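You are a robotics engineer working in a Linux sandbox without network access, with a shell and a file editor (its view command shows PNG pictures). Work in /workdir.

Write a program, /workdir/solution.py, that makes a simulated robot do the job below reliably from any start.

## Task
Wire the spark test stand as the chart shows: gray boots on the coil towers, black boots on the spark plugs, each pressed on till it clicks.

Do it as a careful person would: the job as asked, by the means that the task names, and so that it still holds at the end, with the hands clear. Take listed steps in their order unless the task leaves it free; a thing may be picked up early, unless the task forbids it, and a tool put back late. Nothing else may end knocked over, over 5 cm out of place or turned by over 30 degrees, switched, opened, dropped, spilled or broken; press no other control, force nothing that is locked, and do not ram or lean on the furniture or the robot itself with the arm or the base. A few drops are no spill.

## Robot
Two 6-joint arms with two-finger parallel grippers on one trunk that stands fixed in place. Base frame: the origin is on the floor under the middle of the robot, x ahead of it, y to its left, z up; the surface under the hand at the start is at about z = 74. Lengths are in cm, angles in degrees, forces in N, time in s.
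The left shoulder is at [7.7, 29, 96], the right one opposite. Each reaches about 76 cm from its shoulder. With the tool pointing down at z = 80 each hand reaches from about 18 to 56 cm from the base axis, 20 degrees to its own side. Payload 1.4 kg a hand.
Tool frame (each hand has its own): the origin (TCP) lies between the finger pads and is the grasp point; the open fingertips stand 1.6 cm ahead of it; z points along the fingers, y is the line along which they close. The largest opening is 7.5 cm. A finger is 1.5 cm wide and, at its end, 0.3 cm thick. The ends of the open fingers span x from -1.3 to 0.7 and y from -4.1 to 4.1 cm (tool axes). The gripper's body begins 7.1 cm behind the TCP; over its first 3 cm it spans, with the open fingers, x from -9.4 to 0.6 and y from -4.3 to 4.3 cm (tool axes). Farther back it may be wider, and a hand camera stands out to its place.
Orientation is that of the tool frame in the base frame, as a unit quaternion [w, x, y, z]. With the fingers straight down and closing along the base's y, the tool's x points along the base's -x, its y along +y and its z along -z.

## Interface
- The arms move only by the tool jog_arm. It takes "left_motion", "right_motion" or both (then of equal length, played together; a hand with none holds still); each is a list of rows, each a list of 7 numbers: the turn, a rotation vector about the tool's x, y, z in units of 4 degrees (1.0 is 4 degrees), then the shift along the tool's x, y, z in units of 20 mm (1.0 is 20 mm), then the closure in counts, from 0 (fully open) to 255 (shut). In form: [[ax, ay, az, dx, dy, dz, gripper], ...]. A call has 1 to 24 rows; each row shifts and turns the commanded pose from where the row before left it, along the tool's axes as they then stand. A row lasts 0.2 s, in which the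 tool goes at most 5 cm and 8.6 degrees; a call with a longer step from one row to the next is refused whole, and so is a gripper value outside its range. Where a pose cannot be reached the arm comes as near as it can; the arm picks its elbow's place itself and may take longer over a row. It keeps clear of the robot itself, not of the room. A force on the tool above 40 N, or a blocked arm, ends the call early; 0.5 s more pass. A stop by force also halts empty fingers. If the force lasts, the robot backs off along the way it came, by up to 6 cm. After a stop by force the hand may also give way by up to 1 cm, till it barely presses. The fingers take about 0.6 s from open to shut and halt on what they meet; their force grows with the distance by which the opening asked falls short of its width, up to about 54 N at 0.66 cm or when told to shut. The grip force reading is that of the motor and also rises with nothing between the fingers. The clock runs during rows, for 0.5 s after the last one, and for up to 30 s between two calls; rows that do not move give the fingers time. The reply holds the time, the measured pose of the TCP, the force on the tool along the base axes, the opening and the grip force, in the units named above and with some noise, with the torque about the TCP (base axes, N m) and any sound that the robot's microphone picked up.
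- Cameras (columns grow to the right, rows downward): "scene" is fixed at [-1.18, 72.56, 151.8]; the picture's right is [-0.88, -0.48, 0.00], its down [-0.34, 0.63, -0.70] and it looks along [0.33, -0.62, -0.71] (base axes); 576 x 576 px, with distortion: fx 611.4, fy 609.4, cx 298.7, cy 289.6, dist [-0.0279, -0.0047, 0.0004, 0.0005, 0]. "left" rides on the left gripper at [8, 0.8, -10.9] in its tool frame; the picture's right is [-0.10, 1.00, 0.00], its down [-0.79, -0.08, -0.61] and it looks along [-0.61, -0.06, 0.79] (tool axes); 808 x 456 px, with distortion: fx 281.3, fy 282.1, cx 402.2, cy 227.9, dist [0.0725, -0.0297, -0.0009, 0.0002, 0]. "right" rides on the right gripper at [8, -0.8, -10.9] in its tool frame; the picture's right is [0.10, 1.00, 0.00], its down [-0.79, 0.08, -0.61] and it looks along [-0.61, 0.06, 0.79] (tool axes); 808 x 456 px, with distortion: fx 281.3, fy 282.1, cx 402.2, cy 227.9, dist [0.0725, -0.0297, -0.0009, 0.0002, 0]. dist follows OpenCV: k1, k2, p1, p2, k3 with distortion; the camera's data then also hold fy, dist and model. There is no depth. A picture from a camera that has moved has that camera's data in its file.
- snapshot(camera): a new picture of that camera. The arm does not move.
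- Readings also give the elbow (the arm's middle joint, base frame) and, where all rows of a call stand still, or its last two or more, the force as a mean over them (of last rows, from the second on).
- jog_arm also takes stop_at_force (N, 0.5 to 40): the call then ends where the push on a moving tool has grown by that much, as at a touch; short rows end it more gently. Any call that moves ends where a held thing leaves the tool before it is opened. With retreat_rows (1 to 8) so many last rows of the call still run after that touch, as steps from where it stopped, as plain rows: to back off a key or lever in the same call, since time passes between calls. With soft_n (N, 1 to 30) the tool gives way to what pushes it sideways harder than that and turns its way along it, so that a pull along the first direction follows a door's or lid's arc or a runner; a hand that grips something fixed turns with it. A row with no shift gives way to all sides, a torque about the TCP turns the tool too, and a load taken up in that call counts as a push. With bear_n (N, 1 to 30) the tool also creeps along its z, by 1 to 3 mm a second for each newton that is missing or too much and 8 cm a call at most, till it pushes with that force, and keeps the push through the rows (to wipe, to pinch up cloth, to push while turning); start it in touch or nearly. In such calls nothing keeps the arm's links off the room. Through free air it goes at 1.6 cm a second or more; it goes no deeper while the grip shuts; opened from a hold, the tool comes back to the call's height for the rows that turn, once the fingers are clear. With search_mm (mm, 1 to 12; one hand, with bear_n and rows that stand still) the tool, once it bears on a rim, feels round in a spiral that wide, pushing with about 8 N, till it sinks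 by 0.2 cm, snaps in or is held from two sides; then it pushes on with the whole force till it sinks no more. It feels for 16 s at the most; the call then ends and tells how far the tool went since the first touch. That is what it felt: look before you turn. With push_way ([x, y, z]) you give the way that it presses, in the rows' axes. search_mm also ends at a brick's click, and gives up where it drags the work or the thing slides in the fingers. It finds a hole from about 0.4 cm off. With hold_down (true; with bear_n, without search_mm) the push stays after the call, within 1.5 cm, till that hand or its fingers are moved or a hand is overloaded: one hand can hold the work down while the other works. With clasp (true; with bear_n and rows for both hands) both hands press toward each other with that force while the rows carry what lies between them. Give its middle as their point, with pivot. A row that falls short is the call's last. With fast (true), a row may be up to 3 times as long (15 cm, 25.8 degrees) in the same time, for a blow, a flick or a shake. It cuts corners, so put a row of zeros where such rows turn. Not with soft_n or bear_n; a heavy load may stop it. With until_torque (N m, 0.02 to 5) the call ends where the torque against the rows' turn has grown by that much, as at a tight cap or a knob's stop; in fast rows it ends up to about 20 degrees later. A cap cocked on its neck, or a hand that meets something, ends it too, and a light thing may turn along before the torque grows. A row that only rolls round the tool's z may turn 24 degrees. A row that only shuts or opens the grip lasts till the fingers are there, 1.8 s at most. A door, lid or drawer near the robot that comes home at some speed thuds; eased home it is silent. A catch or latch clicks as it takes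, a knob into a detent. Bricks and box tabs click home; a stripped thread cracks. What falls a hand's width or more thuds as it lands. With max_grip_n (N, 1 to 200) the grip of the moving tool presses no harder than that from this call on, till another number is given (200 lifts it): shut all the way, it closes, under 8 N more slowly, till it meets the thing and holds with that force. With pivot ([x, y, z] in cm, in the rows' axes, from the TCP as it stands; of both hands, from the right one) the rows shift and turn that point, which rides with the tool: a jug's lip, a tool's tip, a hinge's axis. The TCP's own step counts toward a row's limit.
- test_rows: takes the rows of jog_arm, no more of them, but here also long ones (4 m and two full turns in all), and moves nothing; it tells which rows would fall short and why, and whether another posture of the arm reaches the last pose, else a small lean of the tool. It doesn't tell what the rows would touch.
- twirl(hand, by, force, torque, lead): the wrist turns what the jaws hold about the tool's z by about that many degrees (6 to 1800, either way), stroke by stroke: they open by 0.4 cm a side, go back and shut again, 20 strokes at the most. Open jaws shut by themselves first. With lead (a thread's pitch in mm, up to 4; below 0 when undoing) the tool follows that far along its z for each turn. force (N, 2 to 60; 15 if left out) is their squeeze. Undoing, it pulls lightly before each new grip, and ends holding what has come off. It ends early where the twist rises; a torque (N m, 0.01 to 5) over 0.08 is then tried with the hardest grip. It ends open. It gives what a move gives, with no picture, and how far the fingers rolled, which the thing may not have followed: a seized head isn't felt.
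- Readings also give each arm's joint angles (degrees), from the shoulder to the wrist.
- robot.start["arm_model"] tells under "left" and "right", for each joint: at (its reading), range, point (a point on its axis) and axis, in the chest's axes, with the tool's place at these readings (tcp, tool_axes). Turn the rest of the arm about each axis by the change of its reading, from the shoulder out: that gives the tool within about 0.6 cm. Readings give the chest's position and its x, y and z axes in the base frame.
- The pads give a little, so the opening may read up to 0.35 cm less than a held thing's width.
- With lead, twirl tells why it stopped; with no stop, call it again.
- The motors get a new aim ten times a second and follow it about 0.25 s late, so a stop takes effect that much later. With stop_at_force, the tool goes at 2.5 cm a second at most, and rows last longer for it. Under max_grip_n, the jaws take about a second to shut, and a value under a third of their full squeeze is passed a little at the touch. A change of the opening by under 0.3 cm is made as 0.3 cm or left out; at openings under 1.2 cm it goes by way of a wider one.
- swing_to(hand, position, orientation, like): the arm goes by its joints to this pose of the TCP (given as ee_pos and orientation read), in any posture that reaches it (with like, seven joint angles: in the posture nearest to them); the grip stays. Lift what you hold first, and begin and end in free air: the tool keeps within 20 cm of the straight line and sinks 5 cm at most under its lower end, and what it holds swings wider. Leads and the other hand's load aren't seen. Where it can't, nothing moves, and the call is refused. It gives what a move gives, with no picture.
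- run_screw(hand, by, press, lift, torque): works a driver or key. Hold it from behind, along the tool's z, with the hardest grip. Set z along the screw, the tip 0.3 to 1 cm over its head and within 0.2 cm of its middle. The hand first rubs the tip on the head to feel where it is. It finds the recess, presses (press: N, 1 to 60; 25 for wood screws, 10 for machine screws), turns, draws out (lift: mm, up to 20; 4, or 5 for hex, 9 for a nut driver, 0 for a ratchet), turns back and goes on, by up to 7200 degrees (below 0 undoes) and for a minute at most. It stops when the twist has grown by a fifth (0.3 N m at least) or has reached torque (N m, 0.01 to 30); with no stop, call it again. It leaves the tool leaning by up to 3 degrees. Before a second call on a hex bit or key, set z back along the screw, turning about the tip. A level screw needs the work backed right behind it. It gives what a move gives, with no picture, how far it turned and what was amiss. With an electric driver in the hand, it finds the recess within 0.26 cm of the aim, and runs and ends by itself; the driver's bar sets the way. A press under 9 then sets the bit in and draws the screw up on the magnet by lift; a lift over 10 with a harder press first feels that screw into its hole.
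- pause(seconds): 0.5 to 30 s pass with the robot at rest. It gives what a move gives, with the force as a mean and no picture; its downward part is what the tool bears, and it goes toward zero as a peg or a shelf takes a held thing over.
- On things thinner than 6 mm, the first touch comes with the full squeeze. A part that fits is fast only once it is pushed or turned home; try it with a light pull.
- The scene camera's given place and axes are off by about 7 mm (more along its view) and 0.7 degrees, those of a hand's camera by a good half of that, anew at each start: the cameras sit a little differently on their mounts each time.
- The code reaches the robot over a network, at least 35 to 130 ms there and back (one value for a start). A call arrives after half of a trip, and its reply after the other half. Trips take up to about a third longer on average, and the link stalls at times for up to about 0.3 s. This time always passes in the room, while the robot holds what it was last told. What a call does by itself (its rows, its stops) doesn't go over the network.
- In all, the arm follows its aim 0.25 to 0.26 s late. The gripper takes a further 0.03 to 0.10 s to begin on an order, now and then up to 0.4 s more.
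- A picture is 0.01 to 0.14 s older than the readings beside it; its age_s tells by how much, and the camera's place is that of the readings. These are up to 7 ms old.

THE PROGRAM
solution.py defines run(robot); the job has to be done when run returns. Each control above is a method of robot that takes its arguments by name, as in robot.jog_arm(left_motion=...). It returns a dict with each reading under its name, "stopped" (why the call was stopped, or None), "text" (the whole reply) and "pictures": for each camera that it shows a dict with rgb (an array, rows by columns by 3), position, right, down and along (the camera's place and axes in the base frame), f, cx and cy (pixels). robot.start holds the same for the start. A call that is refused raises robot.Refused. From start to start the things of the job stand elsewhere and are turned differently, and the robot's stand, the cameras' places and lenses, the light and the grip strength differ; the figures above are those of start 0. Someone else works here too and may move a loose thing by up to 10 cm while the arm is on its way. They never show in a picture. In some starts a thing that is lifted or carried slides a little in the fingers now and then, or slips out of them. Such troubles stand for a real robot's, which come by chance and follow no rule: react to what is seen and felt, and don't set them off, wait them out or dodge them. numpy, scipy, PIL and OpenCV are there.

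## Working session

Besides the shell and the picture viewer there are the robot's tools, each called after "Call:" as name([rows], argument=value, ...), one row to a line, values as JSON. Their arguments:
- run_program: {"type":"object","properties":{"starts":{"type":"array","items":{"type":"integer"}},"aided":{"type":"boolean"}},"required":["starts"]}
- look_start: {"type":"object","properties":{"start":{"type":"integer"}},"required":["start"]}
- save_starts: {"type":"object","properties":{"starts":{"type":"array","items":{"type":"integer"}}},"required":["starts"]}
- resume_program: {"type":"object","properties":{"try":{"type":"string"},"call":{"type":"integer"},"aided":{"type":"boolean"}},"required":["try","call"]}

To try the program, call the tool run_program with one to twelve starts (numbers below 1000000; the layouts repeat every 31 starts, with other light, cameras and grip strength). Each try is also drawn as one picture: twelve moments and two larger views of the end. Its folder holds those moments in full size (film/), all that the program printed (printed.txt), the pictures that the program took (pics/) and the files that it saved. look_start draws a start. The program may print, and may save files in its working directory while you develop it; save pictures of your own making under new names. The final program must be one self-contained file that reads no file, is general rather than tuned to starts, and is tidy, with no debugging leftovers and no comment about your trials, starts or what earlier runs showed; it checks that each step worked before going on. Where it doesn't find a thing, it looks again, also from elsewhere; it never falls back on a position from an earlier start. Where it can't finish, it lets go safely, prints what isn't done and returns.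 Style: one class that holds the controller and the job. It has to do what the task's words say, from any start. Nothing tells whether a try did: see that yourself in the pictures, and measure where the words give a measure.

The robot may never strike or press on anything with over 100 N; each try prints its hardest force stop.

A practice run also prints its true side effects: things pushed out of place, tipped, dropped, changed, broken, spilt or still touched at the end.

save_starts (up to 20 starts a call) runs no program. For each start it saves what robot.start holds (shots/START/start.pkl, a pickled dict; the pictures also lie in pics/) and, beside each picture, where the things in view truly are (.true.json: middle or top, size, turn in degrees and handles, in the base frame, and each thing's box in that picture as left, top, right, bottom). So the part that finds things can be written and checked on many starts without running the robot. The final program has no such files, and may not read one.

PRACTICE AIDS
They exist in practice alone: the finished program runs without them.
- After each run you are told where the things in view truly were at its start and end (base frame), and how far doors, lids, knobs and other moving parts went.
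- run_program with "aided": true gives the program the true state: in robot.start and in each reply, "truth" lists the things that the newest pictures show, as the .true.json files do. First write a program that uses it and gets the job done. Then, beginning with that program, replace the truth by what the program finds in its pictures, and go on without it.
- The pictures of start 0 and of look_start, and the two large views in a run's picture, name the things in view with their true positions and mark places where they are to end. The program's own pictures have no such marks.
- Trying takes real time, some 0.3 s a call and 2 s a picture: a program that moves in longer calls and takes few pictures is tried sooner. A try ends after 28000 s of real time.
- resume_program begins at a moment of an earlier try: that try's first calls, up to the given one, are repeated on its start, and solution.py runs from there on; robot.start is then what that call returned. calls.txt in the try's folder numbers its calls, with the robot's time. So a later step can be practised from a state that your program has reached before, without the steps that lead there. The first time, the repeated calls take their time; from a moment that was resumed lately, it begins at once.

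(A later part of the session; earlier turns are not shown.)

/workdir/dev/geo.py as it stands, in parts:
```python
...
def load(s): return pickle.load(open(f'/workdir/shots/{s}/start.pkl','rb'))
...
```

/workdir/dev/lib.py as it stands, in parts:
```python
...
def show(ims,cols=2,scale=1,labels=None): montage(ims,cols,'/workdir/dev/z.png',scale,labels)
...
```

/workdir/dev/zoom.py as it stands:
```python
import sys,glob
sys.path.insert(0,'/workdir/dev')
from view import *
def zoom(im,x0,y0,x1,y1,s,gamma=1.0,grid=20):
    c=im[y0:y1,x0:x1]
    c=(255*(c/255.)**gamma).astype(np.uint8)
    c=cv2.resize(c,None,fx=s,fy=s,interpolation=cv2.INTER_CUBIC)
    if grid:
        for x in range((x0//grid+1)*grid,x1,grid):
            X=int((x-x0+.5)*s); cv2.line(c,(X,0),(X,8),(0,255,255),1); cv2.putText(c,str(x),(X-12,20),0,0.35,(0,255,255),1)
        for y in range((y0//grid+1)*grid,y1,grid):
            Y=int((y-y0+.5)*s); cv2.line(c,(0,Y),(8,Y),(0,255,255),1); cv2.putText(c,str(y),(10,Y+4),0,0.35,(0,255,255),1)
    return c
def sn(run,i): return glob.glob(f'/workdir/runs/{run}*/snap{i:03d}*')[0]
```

View /workdir/runs/022_start0/film.png

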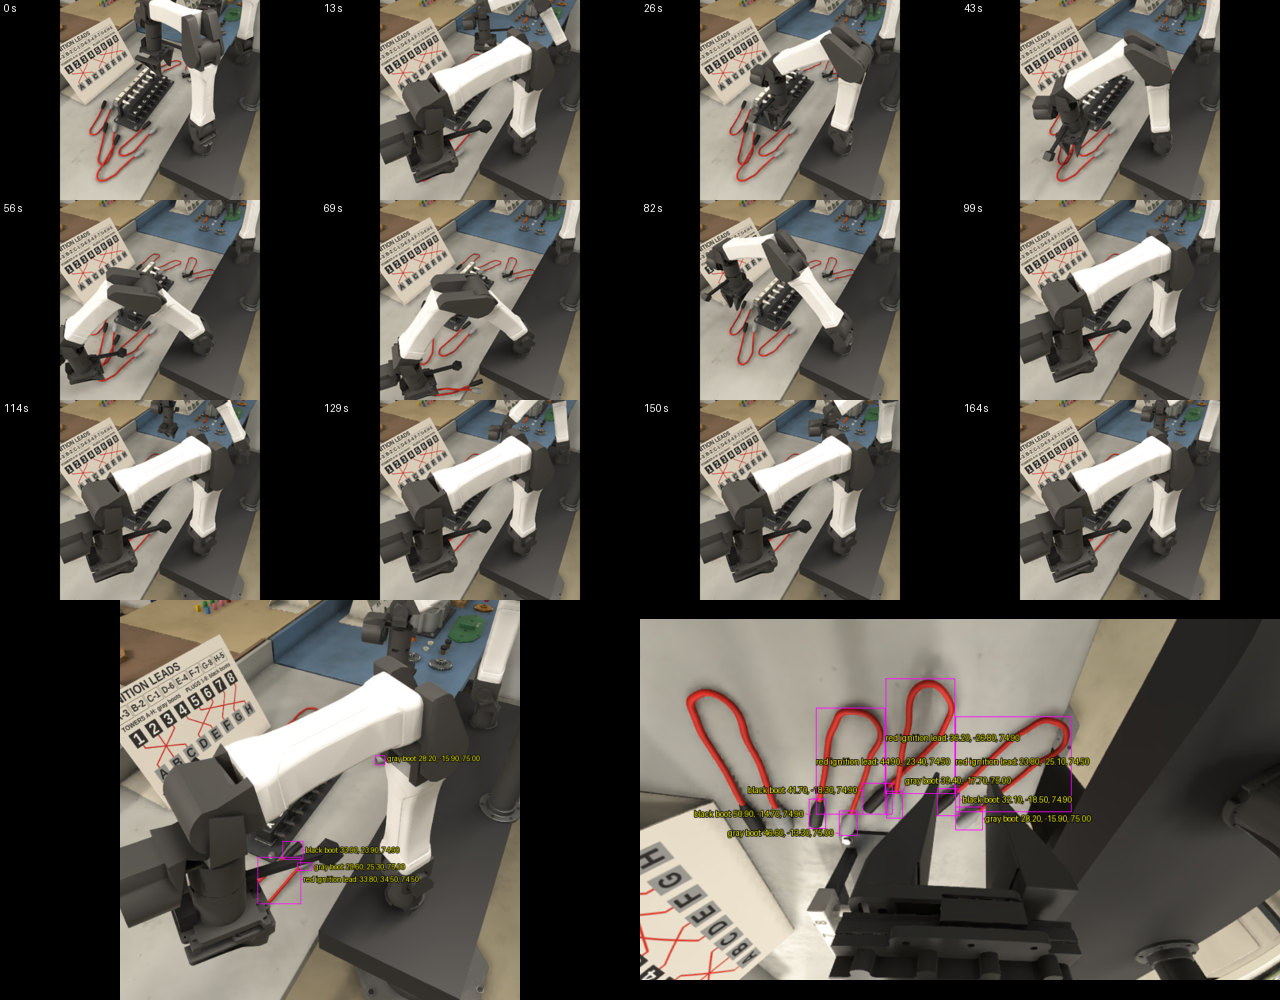

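View /workdir/runs/022_start0/film/05_69s.png

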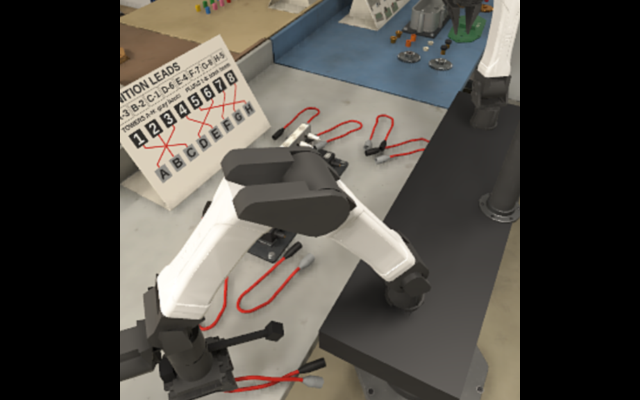

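```bash
cd /workdir; for s in 12 27 5 16 9; do echo "##### $s"; python dev/lg.py 22 $s 0-1 fq; done
```

```text
##### 12
== op 0 side 1 look 5
# lead g[-0.41 24.96 1.16] yaw-90 up4 m0.87 bother 0.1 under 0.0 wing 1 apex [3.22 41.95 0.41]
# lead g[18.87 24.75 0.72] yaw-103 up2 m1.01 bother 0.5 under 0.0 wing 1 apex [25.63 40.81 -0.46]
# lead g[-5.44 13.89 1.08] yaw-114 up3 m1.04 bother 0.1 under 0.0 wing 1 apex [-3.09 29.48 0.24]
# lead g[21.03 14.73 0.84] yaw-125 up4 m1.04 bother 7.0 under 0.0 wing 1 apex [34.1 26.02 0.97]
# PINCHPLAN cost 6.99 [25.36 21.24 2.02] y59 l-10 p24
# PINCH look 9
# NOTE c20 look 8 the hand can't get at the lead
# after g[-0.28 24.96 1.28] yaw-87 up8 m0.89 wing 1 apex [3.22 41.97 -0.32]
# after g[18.85 24.74 0.84] yaw-103 up2 m1.01 wing 1 apex [25.61 40.93 -0.13]
# after g[-5.4 14 1.2] yaw-114 up3 m1.03 wing 1 apex [-2.74 29.54 0.24]
# after g[21 14.74 0.99] yaw-125 up6 m1.04 wing 1 apex [33.04 26.69 0.9]
== op 1 side -1 look 13
# lead g[-10.58 -23.47 1.26] yaw90 up0 m0.98 bother 0.0 under 0.0 wing 1 apex [-8.48 -40.2 0.36]
# lead g[0.38 -29.15 1.02] yaw82 up1 m1.04 bother 0.1 under 0.0 wing 1 apex [0.2 -46.08 0.06]
# lead g[24.51 -26.4 0.91] yaw82 up2 m1.03 bother 6.4 under 0.0 wing 1 apex [24.6 -43.5 -1.33]
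# lead g[9.95 -24.29 0.83] yaw113 up3 m1.02 bother 0.8 under 0.0 wing 1 apex [18.25 -39.27 -0.6]
# PINCHPLAN cost 0.60 [24.48 -43.49 1.82] y-3 l0 p24
# PINCH look 17
   squeeze gap 0.59 59.8
   follow c48 [24.27 -43.28 5.14] y-3 l0 p24 F [8.5, -0.7, -2.8] gap 0.59
# LAY -1 ((-8, 0),)
   follow c49 [5.5 -46.31 22.37] y-15 l0 p23 F [-2.1, 0.8, -3.9] gap 0.59
   follow c50 [2.93 -53.73 2.16] y-16 l0 p23 F [0.6, 1.2, 3.5] gap 0.59
# after g[-10.63 -23.45 1.28] yaw90 up-1 m1.02 wing 1 apex [-8.8 -40.34 0.25]
# after g[9.91 -24.18 0.75] yaw109 up3 m1.03 wing 1 apex [17.04 -39.75 -0.75]
# after g[0.49 -28.95 1.03] yaw81 up1 m1.04 wing 1 apex [-1.23 -46.08 -0.22]
== end 138.9 215.40755677223206
##### 27
== op 0 side 1 look 5
# lead g[-12.32 15.89 1.12] yaw-64 up1 m1.04 bother 0.1 under 0.0 wing 1 apex [-17.34 32.31 0.42]
# lead g[0.04 21.88 1.11] yaw-74 up1 m1.04 bother 0.1 under 0.0 wing 1 apex [-1.73 39.22 -0.02]
# lead g[23.25 18.42 0.81] yaw-92 up3 m1.04 bother 1.6 under 0.0 wing 1 apex [18.16 32.07 -0.33]
# lead g[23.39 30.03 0.64] yaw-117 up2 m1.04 bother 7.5 under 0.0 wing 1 apex [32.98 44.58 -0.25]
# PINCHPLAN cost 0.97 [30.65 43.65 2] y37 l-10 p36
# PINCH look 9
!! call 26 stopped in row 2 (left hand): the force on the tool passed its limit at 40 N (the readings are from after the stop); the commanded pose is now the measured one ['stopped in row 2 (left hand
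   squeeze gap 0.53 60.1
   follow c28 [30.48 43.58 5.5] y37 l-10 p36 F [1.0, 0.1, -1.6] gap 0.53
# LAY 1 ((-8, 0),)
   follow c29 [5.04 41.52 22.7] y63 l-9 p36 F [2.0, 0.3, -0.2] gap 0.53
   follow c30 [4.91 49.52 2.47] y63 l-10 p35 F [-1.8, 0.0, 2.4] gap 0.53
!! swing 36
# after g[-12.39 15.89 1.14] yaw-64 up1 m1.04 wing 1 apex [-17.55 32.35 -0.09]
# after g[23.37 18.35 0.73] yaw-91 up3 m1.04 wing 1 apex [17.54 32.07 -0.25]
# after g[-0.16 21.86 1.01] yaw-77 up-1 m1.04 wing 1 apex [-1.94 39.04 0.33]
# after b[4.27 22.41 0.82] yaw-78 up-0 m1.04 wing False apex [2.67 40.38 0.81]
# after g[3.58 34.67 1.05] yaw-90 up-3 m0.98 wing 1 apex [8.21 51.19 0]
# after g[3.58 34.67 1.05] yaw-90 up-3 m0.98 wing 1 apex [2.4 48.68 -3.96]
== op 1 side -1 look 14
# lead g[20.08 -21.22 0.82] yaw114 up4 m1.03 bother 0.5 under 0.0 wing 1 apex [28.21 -36.13 -0.73]
# lead g[-10.67 -27.71 1.03] yaw86 up-1 m1.04 bother 0.1 under 0.0 wing 1 apex [-10.63 -44.73 -0.04]
# lead g[-0.53 -31.23 1.14] yaw138 up9 m0.89 bother 34.6 under 1.0 wing -1 apex [9.41 -44.09 0.81]
# lead g[10.58 -29.32 0.85] yaw80 up6 m0.92 bother 1.7 under 0.0 wing 1 apex [5.06 -44.82 1.37]
   squeeze gap 1.22 59.6
   follow c65 [-1.75 -31.4 5.59] y-46 l14 p11 F [1.4, 0.8, -2.3] gap 1.22
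# LAY -1 ((0, 9), -1.05)
   follow c67 [22.83 -36.87 23.11] y-90 l59 p22 F [-2.0, 0.5, -0.6] gap 1.22
   follow c68 [14.2 -36.99 2.96] y-90 l60 p23 F [0.8, 0.5, 1.8] gap 1.22
# after g[20.17 -21.3 0.91] yaw113 up3 m1.04 wing 1 apex [28.53 -36.14 -0.67]
# after g[-10.65 -27.65 0.92] yaw86 up-2 m1.02 wing 1 apex [-10.56 -44.89 0.16]
# after g[19.28 -37.88 0.74] yaw111 up0 m0.66 wing 1 apex [26.26 -53.97 0.43]
== end 183.6 271.56813859939575
##### 5
== op 0 side 1 look 5
# lead g[-7.91 21 0.92] yaw-113 up2 m1.04 bother 0.1 under 0.8 wing 1 apex [1.81 35.22 -0.13]
# lead g[-10.77 12.85 0.92] yaw-113 up-0 m1.01 bother 0.1 under 0.0 wing 1 apex [-0.48 26.72 0.6]
# lead g[17.18 24.48 0.79] yaw-64 up2 m1.02 bother 0.3 under 1.0 wing 1 apex [11.77 40.88 0.01]
# lead g[16.84 17.87 0.66] yaw-110 up3 m1.03 bother 9.0 under 0.0 wing 1 apex [26.61 31.27 2.57]
# PINCHPLAN cost 0.22 [23.31 30.53 3.95] y42 l0 p24
# PINCH look 9
   squeeze gap 0.51 53.8
   follow c29 [23.37 30.25 7.37] y42 l-0 p24 F [11.0, -1.5, -2.0] gap 0.51
# LAY 1 ((-8, 0),)
   follow c30 [-9.39 44.07 23.87] y70 l0 p24 F [2.3, 0.3, 1.3] gap 0.51
   follow c31 [-9.47 52.24 4.28] y70 l0 p24 F [0.1, -0.6, 2.2] gap 0.51
# after g[-7.86 21 0.89] yaw-113 up1 m1.04 wing 1 apex [1.21 35.75 0.19]
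# after g[-10.65 12.87 0.92] yaw-111 up0 m1.02 wing 1 apex [-0.33 26.74 0.37]
# after g[17.21 24.73 0.71] yaw-64 up1 m1.03 wing 1 apex [12.32 41.36 -0.08]
# after g[-14.92 40.09 1.12] yaw-100 up11 m0.99 wing 1 apex [-13.52 56.55 -0.72]
# after g[-14.92 40.09 1.12] yaw-100 up11 m0.99 wing -1 apex [-21.86 51.73 -4.94]
== op 1 side -1 look 14
# lead g[-7.63 -21.32 1.18] yaw109 up1 m1.04 bother 0.1 under 0.0 wing 1 apex [-1.42 -37.22 0.27]
# lead g[10.29 -24.33 1] yaw93 up4 m1.04 bother 0.1 under 0.0 wing 1 apex [11.46 -41.4 0.44]
# lead g[2.16 -25.96 1.04] yaw98 up-0 m1.04 bother 0.1 under 0.0 wing 1 apex [5.5 -42.79 0.33]
# lead g[15.3 -17.09 1.39] yaw120 up2 m1.03 bother 11.5 under 0.0 wing 1 apex [25.76 -30.3 -0.08]
# PINCHPLAN cost 0.57 [23.48 -30.74 1.77] y-13 l0 p12
# PINCH look 18
   squeeze gap 0.62 54.3
   follow c62 [23.72 -30.66 5.27] y-14 l0 p12 F [-7.7, 0.1, -0.9] gap 0.59
# LAY -1 ((-8, 0),)
   follow c63 [-4.86 -46.15 22.73] y-43 l0 p12 F [2.0, -2.1, -0.8] gap 0.59
   follow c64 [-4.86 -53.98 1.97] y-44 l0 p12 F [-0.5, 2.0, 1.9] gap 0.59
# after g[-7.61 -21.19 1.12] yaw109 up2 m1.04 wing 1 apex [-1.52 -36.85 -0.32]
# after g[2.17 -26 1.07] yaw98 up-1 m1.01 wing 1 apex [6.46 -42.58 0.15]
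# after g[9.88 -24.59 1.19] yaw90 up3 m1.04 wing 1 apex [10.86 -41.7 0.51]
== end 173.2 265.9565143585205
##### 16
== op 0 side 1 look 5
# lead g[-10.33 30.25 1.07] yaw-123 up1 m1.04 bother 20.3 under 0.0 wing 1 apex [0.61 43.47 0.08]
# lead g[17.48 29.16 1.08] yaw-122 up3 m1.04 bother 16.4 under 0.0 wing 1 apex [28.08 42.57 0.63]
# lead g[6.04 22.85 0.98] yaw-97 up2 m0.92 bother 1.8 under 0.0 wing -1 apex [5.28 39.93 0.82]
# lead g[16.45 17.69 0.93] yaw-94 up2 m0.97 bother 0.6 under 0.0 wing 1 apex [12.49 32.24 0.18]
!! call 26 stopped in row 2 (left hand): the force on the tool passed its limit at 45 N (the readings are from after the stop); the commanded pose is now the measured one ['stopped in row 2 (left hand
   squeeze gap 1.22 53.7
   follow c29 [5.7 22.54 6.27] y-98 l-0 p23 F [0.6, 0.9, -1.5] gap 1.22
# LAY 1 ((0, -9), 1.05)
   follow c31 [16.38 39.31 23.58] y-71 l61 p24 F [-0.4, 0.0, 1.2] gap 1.22
   follow c32 [8.61 36.78 3.39] y-71 l62 p23 F [1.7, -0.3, 1.7] gap 1.22
!! swing 38
# after g[-10.3 30.08 1.12] yaw-121 up1 m1.04 wing 1 apex [0.38 43.62 0.01]
# after g[17.46 29.09 0.93] yaw-122 up2 m1.04 wing 1 apex [28.76 42.25 0.42]
# after g[16.38 17.68 0.79] yaw-95 up-0 m0.98 wing 1 apex [11.81 32.05 -0.04]
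# after g[11.01 37.23 0.85] yaw-62 up2 m1.04 wing 1 apex [4.09 53.18 0.26]
== op 1 side -1 look 16
# lead g[10.2 -22.25 0.89] yaw95 up2 m1.04 bother 10.3 under 0.0 wing 1 apex [13.28 -38.8 -0.4]
# lead g[-8.4 -18.17 0.74] yaw94 up-3 m1.03 bother 0.1 under 0.0 wing 1 apex [-5.77 -34.32 1.76]
# lead g[19.79 -30.19 0.59] yaw102 up0 m1.03 bother 1.1 under 0.0 wing 1 apex [25.83 -46.25 0.2]
# lead g[-7.65 -30.06 0.89] yaw84 up0 m0.89 bother 0.1 under 1.0 wing 1 apex [-8.71 -47.24 0.08]
# PINCHPLAN cost 0.58 [13.22 -38.79 1.77] y-4 l0 p12
# PINCH look 20
   squeeze gap 0.59 54.2
   follow c62 [12.87 -39.12 4.94] y-4 l-0 p12 F [0.3, 0.6, -1.4] gap 0.59
# LAY -1 ((-8, 0),)
   follow c63 [5.59 -34.95 22.5] y13 l-0 p12 F [2.6, 0.4, 0.0] gap 0.59
   follow c64 [8.61 -42.31 1.92] y13 l0 p12 F [0.2, 1.1, 2.7] gap 0.59
# after g[-8.36 -18.17 0.72] yaw94 up-3 m1.03 wing 1 apex [-4.96 -33.86 0.65]
# after g[20.38 -30.03 0.73] yaw100 up0 m1.03 wing 1 apex [25.41 -46.2 -0.57]
# after g[-7.6 -30.06 0.9] yaw83 up2 m0.89 wing 1 apex [-8.55 -47.12 0.1]
# after g[-0.44 -42.74 0.86] yaw144 up2 m0.84 wing 1 apex [11.12 -54.21 0.65]
== end 161.6 258.14181637763977
##### 9
== op 0 side 1 look 5
# lead g[-11.02 13.95 1.09] yaw-66 up0 m1.04 bother 0.1 under 0.0 wing 1 apex [-16.15 30.48 0.14]
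# lead g[1.01 25.4 1.02] yaw-97 up-1 m1.04 bother 0.1 under 0.0 wing 1 apex [5.77 42.08 -0.37]
# lead g[14.76 19.39 0.91] yaw-82 up1 m1.04 bother 4.2 under 0.7 wing 1 apex [14.49 36.6 0.27]
# lead g[16.34 30.19 1.09] yaw-95 up2 m0.97 bother 0.8 under 0.0 wing 1 apex [19.2 46.81 0.52]
== op 1 side -1 look 9
# lead g[-7.32 -17.07 0.97] yaw90 up1 m1.04 bother 0.1 under 0.4 wing 1 apex [-5.31 -33.92 0.22]
# lead g[14.01 -22.25 0.86] yaw120 up3 m1.04 bother 8.3 under 0.0 wing 1 apex [24.24 -35.84 -0.54]
# lead g[4 -24.21 1.03] yaw109 up2 m1.02 bother 0.1 under 0.0 wing 1 apex [11.4 -39.53 -0.57]
# lead b[-8.9 -24.08 1.35] yaw88 up-13 m1.00 bother 5.0 under 0.0 wing False apex [-7.28 -41.45 2.67]
# PINCHPLAN cost 0.79 [22.63 -36.07 1.8] y-12 l0 p36
# PINCH look 13
   squeeze gap 0.55 58.2
   follow c38 [22.4 -36.18 5.28] y-12 l-0 p36 F [-12.0, -0.5, -0.1] gap 0.55
# LAY -1 ((-8, 0),)
   follow c39 [-2.64 -46.51 22.67] y-41 l-0 p35 F [3.2, -0.6, 0.4] gap 0.53
   follow c40 [-2.53 -54.47 2.13] y-42 l0 p36 F [1.6, 1.2, 1.5] gap 0.53
# after g[-9.59 -24.98 1.19] yaw98 up-1 m1.04 wing 1 apex [-5.24 -41.18 0.17]
# after g[4.06 -24.15 0.96] yaw108 up2 m1.04 wing 1 apex [11.2 -39.74 0.02]
# after g[-7.33 -17.08 0.94] yaw91 up0 m1.04 wing 1 apex [-6.59 -34.1 0.7]
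== end 117.0 192.00181794166565
```

```bash
cd /workdir; for s in 1 5 20 24; do echo "##### $s"; grep -E "^== |# |!! call [0-9]+ [^N]" runs/020_start$s/log.txt | cut -c1-150 | sed 's/  */ /g'; done
```

```text
##### 1
== op 0 D->D c10 t16 real 22
 # LEAD look 8 g[-6.65 19.61 0.93] yaw-98 up-1 m1.03 wing 1 ends 2 others 3
== op 1 D->3 c57 t83 real 149
 # BLACK look 17 b[-3.77 12.42 0.89] yaw33 up-1 m1.04
== op 2 E->E c94 t125 real 226
 # LEAD look 27 g[ -8.18 -22.02 1.2 ] yaw119 up2 m1.04 wing -1 ends 2 others 3
== op 3 E->4 c140 t196 real 356
 # BLACK look 35 b[ -4.49 -11.95 0.96] yaw-32 up-1 m1.04
== op 4 F->F c182 t245 real 443
 # LEAD look 45 g[ 0.76 -29.4 0.94] yaw107 up0 m1.04 wing -1 ends 2 others 2
== op 5 F->5 c228 t312 real 579
 # BLACK look 53 b[ -3.71 -16.23 0.91] yaw-32 up-1 m1.04
== op 6 G->G c268 t360 real 677
 # LEAD look 63 g[ 15.37 -14.27 0.92] yaw116 up3 m1.01 wing -1 ends 2 others 1
 !! call 279 stopped in row 10 (right hand): the force on the tool passed its limit at 60 N (the readings are from after the stop); the commanded
 # NOTE c279 look 63 move G to G: the arm was stopped on its way
== op 7 G->G c285 t393 real 715
 # LEAD look 67 g[ 21.33 -26.85 0.75] yaw126 up3 m1.04 wing -1 ends 2 others 1
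 # NOTE c301 look 69 move G to G: the boot isn't where it was seen
== op 8 G->G c304 t426 real 759
 # LEAD look 73 g[ 21.42 -26.81 0.7 ] yaw124 up2 m1.04 wing -1 ends 2 others 1
 # LAY (-1, 0)
 # LEAD look 80 g[ -2.03 -22.98 1.07] yaw91 up2 m1.04 wing -1 ends 2 others 1
 # NOTE c360 look 84 move G to G: the hand didn't get to the post
== op 9 G->G c366 t535 real 969
 # LEAD look 88 g[ -1.65 -22.99 0.89] yaw92 up-1 m1.04 wing -1 ends 2 others 1
 # NOTE c394 look 92 move G to G: the hand didn't get to the post
== op 10 G->G c399 t588 real 1111
 # LEAD look 96 g[ -0.92 -22.89 0.89] yaw88 up-1 m1.04 wing -1 ends 2 others 1
 !! call 418 stopped in row 1 (right hand): the force on the tool passed its limit at 40 N (the readings are from after the stop); the commanded 
== op 11 G->6 c445 t645 real 1239
 # BLACK look 104 b[ -3.89 -20.33 0.9 ] yaw-32 up-1 m1.04
== op 12 H->H c484 t692 real 1334
 # LEAD look 114 g[ 15.3 -14.25 0.97] yaw117 up3 m1.01 wing -1 ends 2 others 0
 !! call 495 stopped in row 9 (right hand): the force on the tool passed its limit at 59 N (the readings are from after the stop); the commanded 
 # NOTE c495 look 114 move H to H: the arm was stopped on its way
== op 13 H->H c501 t724 real 1372
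 # LEAD look 118 g[ 15.4 -14.22 0.83] yaw115 up2 m1.02 wing -1 ends 2 others 0
 # NOTE c510 look 118 move H to H: the hand can't get at the boot
== op 14 H->H c512 t745 real 1399
 # LEAD look 122 g[ 15.46 -14.19 0.75] yaw114 up0 m1.01 wing -1 ends 2 others 0
 # NOTE c520 look 122 move H to H: the hand can't get at the boot
== op 15 H->H c522 t759 real 1423
 # LEAD look 126 g[ 15.42 -14.19 0.88] yaw115 up3 m1.01 wing -1 ends 2 others 0
 !! call 532 stopped in row 9 (right hand): the force on the tool passed its limit at 45 N (the readings are from after the stop); the commanded 
 # NOTE c532 look 126 move H to H: the arm was stopped on its way
== op 16 H->H c536 t784 real 1459
 # LEAD look 130 g[ 15.37 -14.24 0.79] yaw115 up2 m0.99 wing -1 ends 2 others 0
 !! call 547 stopped in row 9 (right hand): the force on the tool passed its limit at 40 N (the readings are from after the stop); the commanded 
 # NOTE c547 look 130 move H to H: the arm was stopped on its way
== op 17 H->H c551 t815 real 1497
 # LEAD look 134 g[ 15.21 -14.27 1.02] yaw119 up5 m0.99 wing -1 ends 2 others 0
 !! call 562 stopped in row 11 (right hand): the force on the tool passed its limit at 40 N (the readings are from after the stop); the commanded
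 # NOTE c562 look 134 move H to H: the arm was stopped on its way
 !! call 563 stopped in row 5 (right hand): the force on the tool passed its limit at 45 N (the readings are from after the stop); the commanded 
== end 846.2 1539.609406709671
##### 5
== op 0 D->D c10 t17 real 24
 # LEAD look 8 g[-10.72 12.92 0.98] yaw-112 up-0 m0.98 wing 1 ends 2 others 3
== op 1 D->3 c53 t82 real 155
 # BLACK look 16 b[-3.1 8.5 1.17] yaw14 up2 m1.04
== op 2 E->E c90 t124 real 225
 # LEAD look 26 g[ -7.63 -21.19 1.06] yaw109 up2 m1.02 wing -1 ends 2 others 3
== op 3 E->4 c135 t195 real 356
 # BLACK look 34 b[-2.93 -6.04 0.95] yaw0 up-1 m1.03
== op 4 F->F c179 t245 real 442
 # LEAD look 44 g[ 1.89 -26.03 0.97] yaw97 up-1 m1.04 wing -1 ends 2 others 2
== op 5 F->5 c226 t312 real 568
 # BLACK look 53 b[-3. -8.98 0.82] yaw6 up-1 m0.82
== op 6 G->G c266 t358 real 662
 # LEAD look 63 g[ 9.87 -24.44 1.03] yaw92 up2 m1.04 wing -1 ends 2 others 1
== op 7 G->6 c309 t417 real 779
 # BLACK look 71 b[ -2.94 -14.15 0.92] yaw-0 up-0 m1.04
== op 8 H->H c348 t461 real 865
 # LEAD look 82 g[ 15.31 -17.06 1.18] yaw119 up-0 m1.04 wing -1 ends 2 others 0
 # LAY (-1, 0)
 # LEAD look 89 g[ -2.37 -23.49 1.09] yaw90 up-1 m1.04 wing -1 ends 2 others 0
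== op 9 G->8 c419 t564 real 1098
== op 10 F->7 c463 t608 real 1201
== op 11 D->6 c501 t646 real 1289
== op 12 H->5 c546 t692 real 1398
 # BLACK look 114 b[ -1.16 -21.04 0.78] yaw-12 up-1 m1.04
== op 13 C->C c599 t752 real 1536
 # LEAD look 126 g[-8.11 21.14 0.76] yaw-114 up1 m1.04 wing 1 ends 2 others 2
== op 14 C->3 c646 t823 real 1688
 # BLACK look 134 b[-3.08 13.13 0.9 ] yaw18 up-1 m1.04
== op 15 B->B c687 t871 real 1788
 # LEAD look 144 g[16.82 17.93 0.6 ] yaw-111 up4 m1.04 wing 1 ends 2 others 1
 # LAY (1, 0)
 # LEAD look 151 g[-3.75 25.36 0.79] yaw-101 up13 m1.04 wing 1 ends 2 others 1
 # NOTE c734 look 155 move B to B: the boot has slipped
== op 16 B->B c740 t975 real 2002
 # LEAD look 159 g[-4.27 25.17 0.79] yaw-95 up14 m1.04 wing 1 ends 2 others 1
 # NOTE c761 look 163 move B to B: the boot has slipped
== op 17 B->B c767 t1033 real 2132
 # LEAD look 167 g[-4.19 25.03 0.77] yaw-92 up9 m1.04 wing 1 ends 2 others 1
 # NOTE c787 look 171 move B to B: the boot has slipped
== op 18 B->B c793 t1088 real 2271
 # LEAD look 175 g[-3.79 24.94 0.72] yaw-85 up13 m1.04 wing 1 ends 2 others 1
 !! call 807 stopped in row 3 (left hand): the force on the tool passed its limit at 40 N (the readings are from after the stop); the commanded p
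 # NOTE c813 look 178 move B to B: the arm was stopped on its way
== op 19 B->B c817 t1132 real 2373
 # LEAD look 182 g[17.29 24.63 0.59] yaw-65 up1 m1.00 wing 1 ends 2 others 0
 # NOTE c838 look 186 move B to B: the boot has slipped
== op 20 B->B c844 t1188 real 2539
 # LEAD look 190 g[17.1 24.66 0.75] yaw-61 up0 m1.03 wing 1 ends 2 others 0
 # NOTE c866 look 194 move B to B: the boot has slipped
== end 1242.6 2717.3593542575836
##### 20
== op 0 D->D c10 t18 real 24
 # LEAD look 8 g[ 1.74 25.37 1.02] yaw-93 up1 m1.04 wing 1 ends 2 others 3
== op 1 D->3 c52 t82 real 149
 # BLACK look 16 b[-3.05 8.65 0.83] yaw14 up-2 m1.04
== op 2 E->E c93 t128 real 233
 # LEAD look 27 g[ -8.64 -13.03 1.03] yaw80 up-2 m0.90 wing -1 ends 2 others 3
== op 3 E->4 c138 t199 real 360
 # BLACK look 35 b[-3.06 -9.69 0.78] yaw-16 up-0 m1.00
== op 4 F->F c181 t250 real 445
 # LEAD look 46 g[ 0.6 -30.48 0.71] yaw94 up1 m1.04 wing -1 ends 2 others 2
== op 5 F->5 c225 t314 real 570
 # BLACK look 54 b[ -3.08 -13.22 0.88] yaw-16 up-1 m1.01
== op 6 G->G c262 t360 real 658
 # LEAD look 64 g[ 9.62 -28.14 0.92] yaw89 up2 m1.04 wing -1 ends 2 others 1
 # NOTE c273 look 65 move G to G: the boot isn't where it was seen
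== op 7 G->G c275 t384 real 689
 # LEAD look 69 g[ 9.63 -28.16 0.93] yaw88 up3 m1.04 wing -1 ends 2 others 1
== op 8 G->6 c320 t442 real 808
 # BLACK look 78 b[ -3.06 -17.19 0.82] yaw-13 up-1 m1.01
== op 9 H->H c356 t486 real 902
 # LEAD look 88 g[ 21.15 -17.86 0.56] yaw122 up3 m1.01 wing -1 ends 2 others 0
 # LAY (-1, 0)
 # LEAD look 95 g[ -3.24 -24.28 0.89] yaw91 up-0 m1.04 wing -1 ends 2 others 0
== op 10 G->8 c427 t594 real 1139
== op 11 F->7 c466 t636 real 1233
== op 12 D->6 c507 t679 real 1333
== op 13 H->5 c547 t723 real 1440
 # BLACK look 118 b[ -1.58 -21.61 0.75] yaw-15 up-2 m1.04
== op 14 C->C c594 t781 real 1593
 # LEAD look 129 g[ 9.84 22.56 0.85] yaw-88 up3 m1.04 wing 1 ends 2 others 2
== op 15 C->3 c641 t854 real 1747
 # BLACK look 137 b[-3.06 12.56 0.9 ] yaw15 up0 m1.04
== op 16 B->B c681 t903 real 1844
 # LEAD look 147 g[-7.03 31.27 0.87] yaw-105 up-1 m1.01 wing 1 ends 2 others 1
 # LAY (1, 0)
 # LEAD look 154 g[-2.62 24.1 0.96] yaw-88 up-1 m1.04 wing 1 ends 2 others 1
== op 17 B->2 c749 t1003 real 2072
 # BLACK look 162 b[-3.06 17.68 0.82] yaw20 up-1 m1.04
== op 18 A->A c790 t1056 real 2186
 # LEAD look 172 g[20.54 25.96 0.71] yaw-99 up2 m1.04 wing 1 ends 2 others 0
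== op 19 C->1 c837 t1121 real 2355
== op 20 A->3 c878 t1165 real 2452
 # BLACK look 185 b[-2.01 22.25 0.77] yaw21 up-1 m1.04
== end 1223.2 2594.308079957962
##### 24
== op 0 D->D c10 t20 real 27
 # LEAD look 8 g[17. 16.95 0.92] yaw-65 up-1 m1.04 wing 1 ends 2 others 3
== op 1 D->3 c55 t91 real 176
 # BLACK look 16 b[-3.56 11.11 0.87] yaw29 up0 m1.04
== op 2 E->E c91 t135 real 257
 # LEAD look 26 g[-10.25 -25.8 1.13] yaw93 up-0 m1.02 wing -1 ends 2 others 3
== op 3 E->4 c133 t204 real 388
 # BLACK look 34 b[-2.96 -5.98 0.95] yaw0 up-1 m1.04
== op 4 F->F c181 t262 real 490
 # LEAD look 45 g[ 0.48 -26.64 1.09] yaw97 up-0 m1.04 wing -1 ends 2 others 2
== op 5 F->5 c229 t331 real 628
 # BLACK look 54 b[ -3.1 -14.11 0.95] yaw-19 up-0 m1.04
== op 6 G->G c267 t378 real 724
 # LEAD look 64 g[ 10.18 -22.06 1.02] yaw82 up4 m1.04 wing -1 ends 2 others 1
 # NOTE c288 look 67 move G to G: the arm was stopped on its way
== op 7 G->G c292 t424 real 802
 # LEAD look 71 g[ -3.96 -11.18 0.69] yaw7 up-5 m1.03 wing -1 ends 2 others 1
== op 8 G->6 c336 t489 real 945
 # BLACK look 79 b[ -3.07 -18.15 0.91] yaw-19 up-0 m1.04
== op 9 H->H c374 t536 real 1060
 # LEAD look 89 g[ 25.49 -24.79 0.8 ] yaw105 up4 m1.04 wing -1 ends 2 others 0
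 # LAY (-1, 0)
 # LEAD look 96 g[ -2.65 -23.32 1.06] yaw90 up-0 m1.03 wing -1 ends 2 others 0
== op 10 G->8 c443 t634 real 1282
== op 11 F->7 c484 t679 real 1383
== op 12 D->6 c526 t724 real 1478
 # NOTE c556 look 118 move D to 6: the hand didn't get to the post
== op 13 D->6 c561 t769 real 1595
 # BLACK look 120 b[-0.42 7.94 1.42] yaw8 up4 m0.90
== op 14 H->5 c602 t830 real 1736
 # BLACK look 128 b[ -2. -22.47 0.82] yaw-20 up-1 m1.04
== op 15 C->C c647 t892 real 1874
 # LEAD look 138 g[10.06 25.62 0.69] yaw-108 up4 m1.04 wing 1 ends 2 others 2
 # LAY (1, 0)
 # LEAD look 145 g[-7.08 37.18 0.92] yaw-77 up-1 m0.99 wing -1 ends 1 others 3
 # LAY (1, -1)
 # LEAD look 152 g[14.1 27.69 0.59] yaw-93 up3 m1.04 wing 1 ends 2 others 2
== op 16 C->3 c745 t1070 real 2232
 # BLACK look 160 b[-3.12 15.36 0.91] yaw28 up-1 m1.04
== op 17 B->B c784 t1120 real 2340
 # LEAD look 170 g[-9.97 20.68 0.8 ] yaw-124 up1 m1.03 wing 1 ends 2 others 1
 # LAY (1, 0)
 # LEAD look 177 g[-9.23 23.81 0.76] yaw-89 up-0 m1.04 wing 1 ends 2 others 1
== op 18 B->2 c855 t1229 real 2600
 # BLACK look 185 b[-3.05 17.26 0.91] yaw18 up-1 m1.04
== op 19 A->A c896 t1282 real 2717
 # LEAD look 195 g[ 1.12 29.31 0.35] yaw-89 up0 m1.04 wing 1 ends 2 others 0
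 # LAY (1, 0)
 # LEAD look 202 g[-2.92 23.78 0.62] yaw-91 up-1 m1.04 wing 1 ends 2 others 0
 # NOTE c942 look 206 move A to A: the boot has slipped
== op 20 A->A c947 t1370 real 2905
 # LEAD look 210 g[-2.87 23.64 0.62] yaw-89 up-2 m1.04 wing 1 ends 2 others 0
 # NOTE c968 look 214 move A to A: the boot has slipped
== op 21 A->A c973 t1420 real 3034
 # LEAD look 218 g[-2.78 23.23 0.63] yaw-88 up-2 m1.04 wing 1 ends 2 others 0
 # NOTE c994 look 222 move A to A: the boot has slipped
== op 22 A->A c999 t1470 real 3150
 # LEAD look 226 g[-2.86 23.1 0.65] yaw-87 up-2 m1.04 wing 1 ends 2 others 0
 # NOTE c1020 look 230 move A to A: the boot has slipped
== op 23 A->A c1025 t1520 real 3293
 # LEAD look 234 g[-2.83 23.1 0.64] yaw-84 up-1 m1.04 wing 1 ends 2 others 0
 # NOTE c1045 look 238 move A to A: the boot has slipped
== op 24 A->A c1050 t1569 real 3421
 # LEAD look 242 g[-2.92 23.14 0.72] yaw-83 up-1 m1.04 wing 1 ends 2 others 0
== op 25 C->1 c1094 t1629 real 3609
== op 26 A->3 c1135 t1673 real 3716
 # BLACK look 255 b[-2.51 22.66 0.74] yaw24 up-2 m1.04
== end 1732.3 3865.217607975006
```

```bash
cd /workdir; cat dev/lay.py; cat dev/lib.py | head -40; ls shots/3/pics; python -c "
import json
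d=json.load(open('shots/3/pics/000_scene.true.json'))
T=d['things'] if isinstance(d,dict) else d
for t in T: print({k:v for k,v in t.items() if k!='box'})
" | cut -c1-260 | head -40
```

```text
import json,glob,numpy as np
S={0:(35,12),1:(40,-6),2:(40,6),3:(30,-11),4:(30,-10),5:(36,0),6:(43,-8),7:(42,-2),8:(35,-4),9:(46,12),10:(36,7),11:(35,28),12:(34,2),13:(37,10),14:(33,11),15:(35,-6),16:(30,10),17:(42,7),18:(36,-1),19:(35,-11),20:(37,5),21:(32,11),22:(27,-6),23:(34,2),24:(35,11),25:(31,-2),26:(35,-5),27:(34,-1),28:(32,1),29:(35,-3),30:(35,-5)}
def things(s):
    out=[]
    for f in glob.glob(f'/workdir/shots/{s}/pics/*.true.json'):
        for t in json.load(open(f))['things']:
            if not any(o['name']==t['name'] and np.allclose(o['centre'],t['centre'],atol=.15) for o in out): out.append(t)
    return out
if __name__=='__main__':
  for s in S:
    T=things(s); o=np.array([*S[s],74])
    g=sorted([(np.array(t['centre'])-o) for t in T if t['name']=='gray boot'],key=lambda c:(c[1]<0,c[0]))
    print(s,S[s],sum(t['name'].startswith('red') for t in T),' '.join(f"({c[0]:.0f},{c[1]:.0f})" for c in g), sorted({t['name'] for t in T}-{'gray boot','black boot','red ignition lead'}))
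import sys; sys.path.insert(0,'/workdir/dev')
import glob,pickle,time,json
from zoom import zoom,sn,pic,img,montage
from base import quat
for _f in sorted(glob.glob('/workdir/src/[a-w]_*.py')): exec(compile(open(_f).read(),_f,'exec'))
np.set_printoptions(precision=2,suppress=True,linewidth=200)
def rpose(r,h): return frame(quat(r[h+'_orientation']),r[h+'_ee_pos'])
def View(p):
    v=view_of(p); v.rgb=p['rgb']; v.read=v.pose.copy(); return v
def survey(s):
    out=[]
    for h,p,r in pickle.load(open(glob.glob(f'/workdir/runs/*_start{s}/survey.pkl')[0],'rb')):
        p['rgb']=cv2.imdecode(p['rgb'],1); out.append((h,p,r))
    return out
def bgr(v,s=1,g=.75): return cv2.resize((255*(v.rgb[...,::-1]/255.)**g).astype(np.uint8),None,fx=s,fy=s,interpolation=cv2.INTER_CUBIC)
def dots(im,px,s,col,r=1):
    for u in px.reshape(-1,2):
        if abs(u).max()<5000: cv2.circle(im,tuple(np.rint((u+.5)*s-.5).astype(int)),r,col,-1)
def show(ims,cols=2,scale=1,labels=None): montage(ims,cols,'/workdir/dev/z.png',scale,labels)
def draw_boot(im,v,b,s,text=True):
    dots(im,project(v,boot_edges(v,b)[0]),s,(0,255,0) if b.kind=='gray' else (255,200,0),1)
    u=project(v,along(b,length_of(b.kind)+1))
    if text and hasattr(b,'merit') and abs(u).max()<3000: cv2.putText(im,f'{b.merit:.2f}',tuple((u*s).astype(int)),0,.4,(255,0,255),1)
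000_left.json
000_left.png
000_left.true.json
000_right.json
000_right.png
000_right.true.json
000_scene.json
000_scene.png
000_scene.true.json
{'name': 'red ignition lead', 'centre': [22.9, 21.6, 74.5], 'corners': [[26.1, 28.1, 74.4], [23.6, 28.2, 74.4], [18.7, 14.5, 75.0], [22.9, 13.3, 74.9]], 'top_z': 75.1}
{'name': 'gray boot', 'centre': [18.2, 12.7, 75.0], 'size': [2.1, 2.0, 4.2], 'yaw': 11.0, 'tilt': 90, 'foot_top_z': [74.0, 76.1]}
{'name': 'black boot', 'centre': [22.3, 11.0, 74.9], 'size': [1.8, 1.7, 5.2], 'yaw': 163.0, 'tilt': 90, 'foot_top_z': [74.0, 75.8]}
{'name': 'red ignition lead', 'centre': [32.1, -48.2, 74.5], 'corners': [[37.4, -51.8, 74.4], [29.0, -40.4, 74.9], [25.4, -43.6, 75.0], [34.8, -54.7, 74.3]], 'top_z': 75.1}
{'name': 'gray boot', 'centre': [24.2, -42.1, 75.0], 'size': [2.1, 2.0, 4.2], 'yaw': 44.0, 'tilt': 90, 'foot_top_z': [74.0, 76.1]}
{'name': 'black boot', 'centre': [27.5, -38.5, 74.9], 'size': [1.8, 1.7, 5.2], 'yaw': 55.0, 'tilt': 90, 'foot_top_z': [74.0, 75.8]}
{'name': 'red ignition lead', 'centre': [26.6, 12.2, 74.5], 'corners': [[28.9, 4.6, 74.9], [28.5, 18.9, 74.3], [26.0, 19.3, 74.3], [24.6, 4.0, 75.0]], 'top_z': 75.1}
{'name': 'gray boot', 'centre': [24.8, 2.1, 75.1], 'size': [2.1, 2.0, 4.2], 'yaw': 51.0, 'tilt': 90, 'foot_top_z': [74.0, 76.1]}
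{'name': 'black boot', 'centre': [29.3, 2.2, 74.9], 'size': [1.8, 1.7, 5.2], 'yaw': 136.0, 'tilt': 90, 'foot_top_z': [74.0, 75.8]}
{'name': 'red ignition lead', 'centre': [41.6, -43.1, 74.9], 'corners': [[46.5, -47.9, 75.4], [38.4, -36.0, 74.6], [37.5, -36.5, 75.1], [43.0, -49.2, 74.4]], 'top_z': 75.7}
{'name': 'gray boot', 'centre': [36.2, -35.1, 75.0], 'size': [2.1, 2.0, 4.2], 'yaw': -140.0, 'tilt': 89, 'foot_top_z': [73.7, 76.4]}
{'name': 'black boot', 'centre': [37.8, -33.6, 74.9], 'size': [1.8, 1.7, 5.2], 'yaw': -144.0, 'tilt': 97, 'foot_top_z': [73.5, 76.3]}
{'name': 'red ignition lead', 'centre': [54.5, 17.3, 74.5], 'corners': [[57.7, 23.8, 74.4], [55.2, 23.9, 74.3], [50.3, 10.2, 75.0], [54.5, 9.0, 74.9]], 'top_z': 75.1}
{'name': 'gray boot', 'centre': [49.8, 8.4, 75.0], 'size': [2.1, 2.0, 4.2], 'yaw': 46.0, 'tilt': 90, 'foot_top_z': [74.0, 76.1]}
{'name': 'black boot', 'centre': [53.9, 6.7, 74.9], 'size': [1.8, 1.7, 5.2], 'yaw': -10.0, 'tilt': 90, 'foot_top_z': [74.0, 75.8]}
{'name': 'red ignition lead', 'centre': [51.3, -39.2, 74.5], 'corners': [[53.1, -45.4, 74.4], [53.4, -31.2, 74.9], [49.0, -31.2, 75.0], [49.3, -45.8, 74.3]], 'top_z': 75.1}
```

```bash
cd /workdir; python dev/lay.py; cat > dev/t40.py <<'E'
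from lib import *
ims=[];lab=[]
for s in (3,12,4,22,9,11):
    im=cv2.imread(f'/workdir/shots/{s}/pics/000_scene.png'); ims.append(im[60:500,:480]); lab.append(str(s))
show(ims,3,1,lab)
E
cd dev; python t40.py
```

```text
0 (35, 12) 6 (-6,26) (-5,13) (10,20) (-7,-28) (-0,-32) []
1 (40, -6) 6 (-5,20) (3,28) (19,13) (-7,-22) (2,-29) []
2 (40, 6) 6 (-10,11) (-5,23) (10,26) (-8,-22) (2,-32) []
3 (30, -11) 6 (-12,24) (-5,13) (20,19) (-6,-31) (6,-24) []
4 (30, -10) 6 (-6,29) (3,26) (12,23) (-8,-14) (-8,-27) []
5 (36, 0) 6 (-10,12) (-8,20) (17,17) (-8,-22) (2,-27) []
6 (43, -8) 6 (-15,22) (-2,31) (8,26) (-11,-14) (1,-24) []
7 (42, -2) 6 (-8,21) (-1,31) (9,26) (-11,-14) (0,-25) []
8 (35, -4) 6 (-10,18) (2,26) (19,14) (-7,-22) (4,-27) []
9 (46, 12) 6 (-11,6) (1,17) (15,11) (-11,-33) (-7,-25) []
10 (36, 7) 6 (-8,12) (2,25) (16,12) (-10,-34) (-7,-23) []
11 (35, 28) 6 (-11,17) (2,26) (12,26) (-10,-25) (8,-22) []
12 (34, 2) 6 (-3,16) (2,27) (23,17) (-9,-21) (3,-27) []
13 (37, 10) 6 (-14,14) (-2,22) (10,26) (-14,-31) (-4,-26) []
14 (33, 11) 6 (-8,14) (-2,22) (24,12) (-7,-16) (5,-30) []
15 (35, -6) 6 (-10,18) (2,25) (17,18) (-7,-12) (-6,-24) []
16 (30, 10) 6 (-9,29) (7,22) (18,17) (-7,-19) (-6,-31) []
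17 (42, 7) 6 (-9,17) (-8,32) (7,29) (-14,-11) (-11,-20) []
18 (36, -1) 6 (-13,28) (-8,18) (10,28) (-8,-22) (9,-25) []
19 (35, -11) 6 (-12,26) (2,23) (18,15) (-11,-13) (2,-26) []
20 (37, 5) 6 (-8,30) (1,24) (9,22) (-9,-14) (-0,-31) []
21 (32, 11) 6 (-6,26) (4,20) (15,24) (-7,-28) (-3,-17) []
22 (27, -6) 6 (-4,14) (4,27) (19,19) (-4,-17) (5,-27) []
23 (34, 2) 6 (-1,27) (0,17) (17,28) (-4,-24) (10,-29) []
24 (35, 11) 6 (-8,18) (1,30) (11,23) (-9,-28) (2,-28) []
25 (31, -2) 6 (-7,31) (4,25) (14,14) (-10,-18) (2,-24) []
26 (35, -5) 6 (-8,15) (-6,25) (17,16) (-7,-28) (2,-29) []
27 (34, -1) 6 (-10,16) (2,22) (25,18) (-9,-28) (1,-31) []
28 (32, 1) 6 (-12,24) (-0,32) (17,20) (-8,-23) (1,-28) []
29 (35, -3) 6 (-11,29) (-7,17) (7,26) (-8,-19) (5,-25) []
30 (35, -5) 6 (-9,26) (-6,16) (9,31) (-10,-17) (-8,-27) []
```

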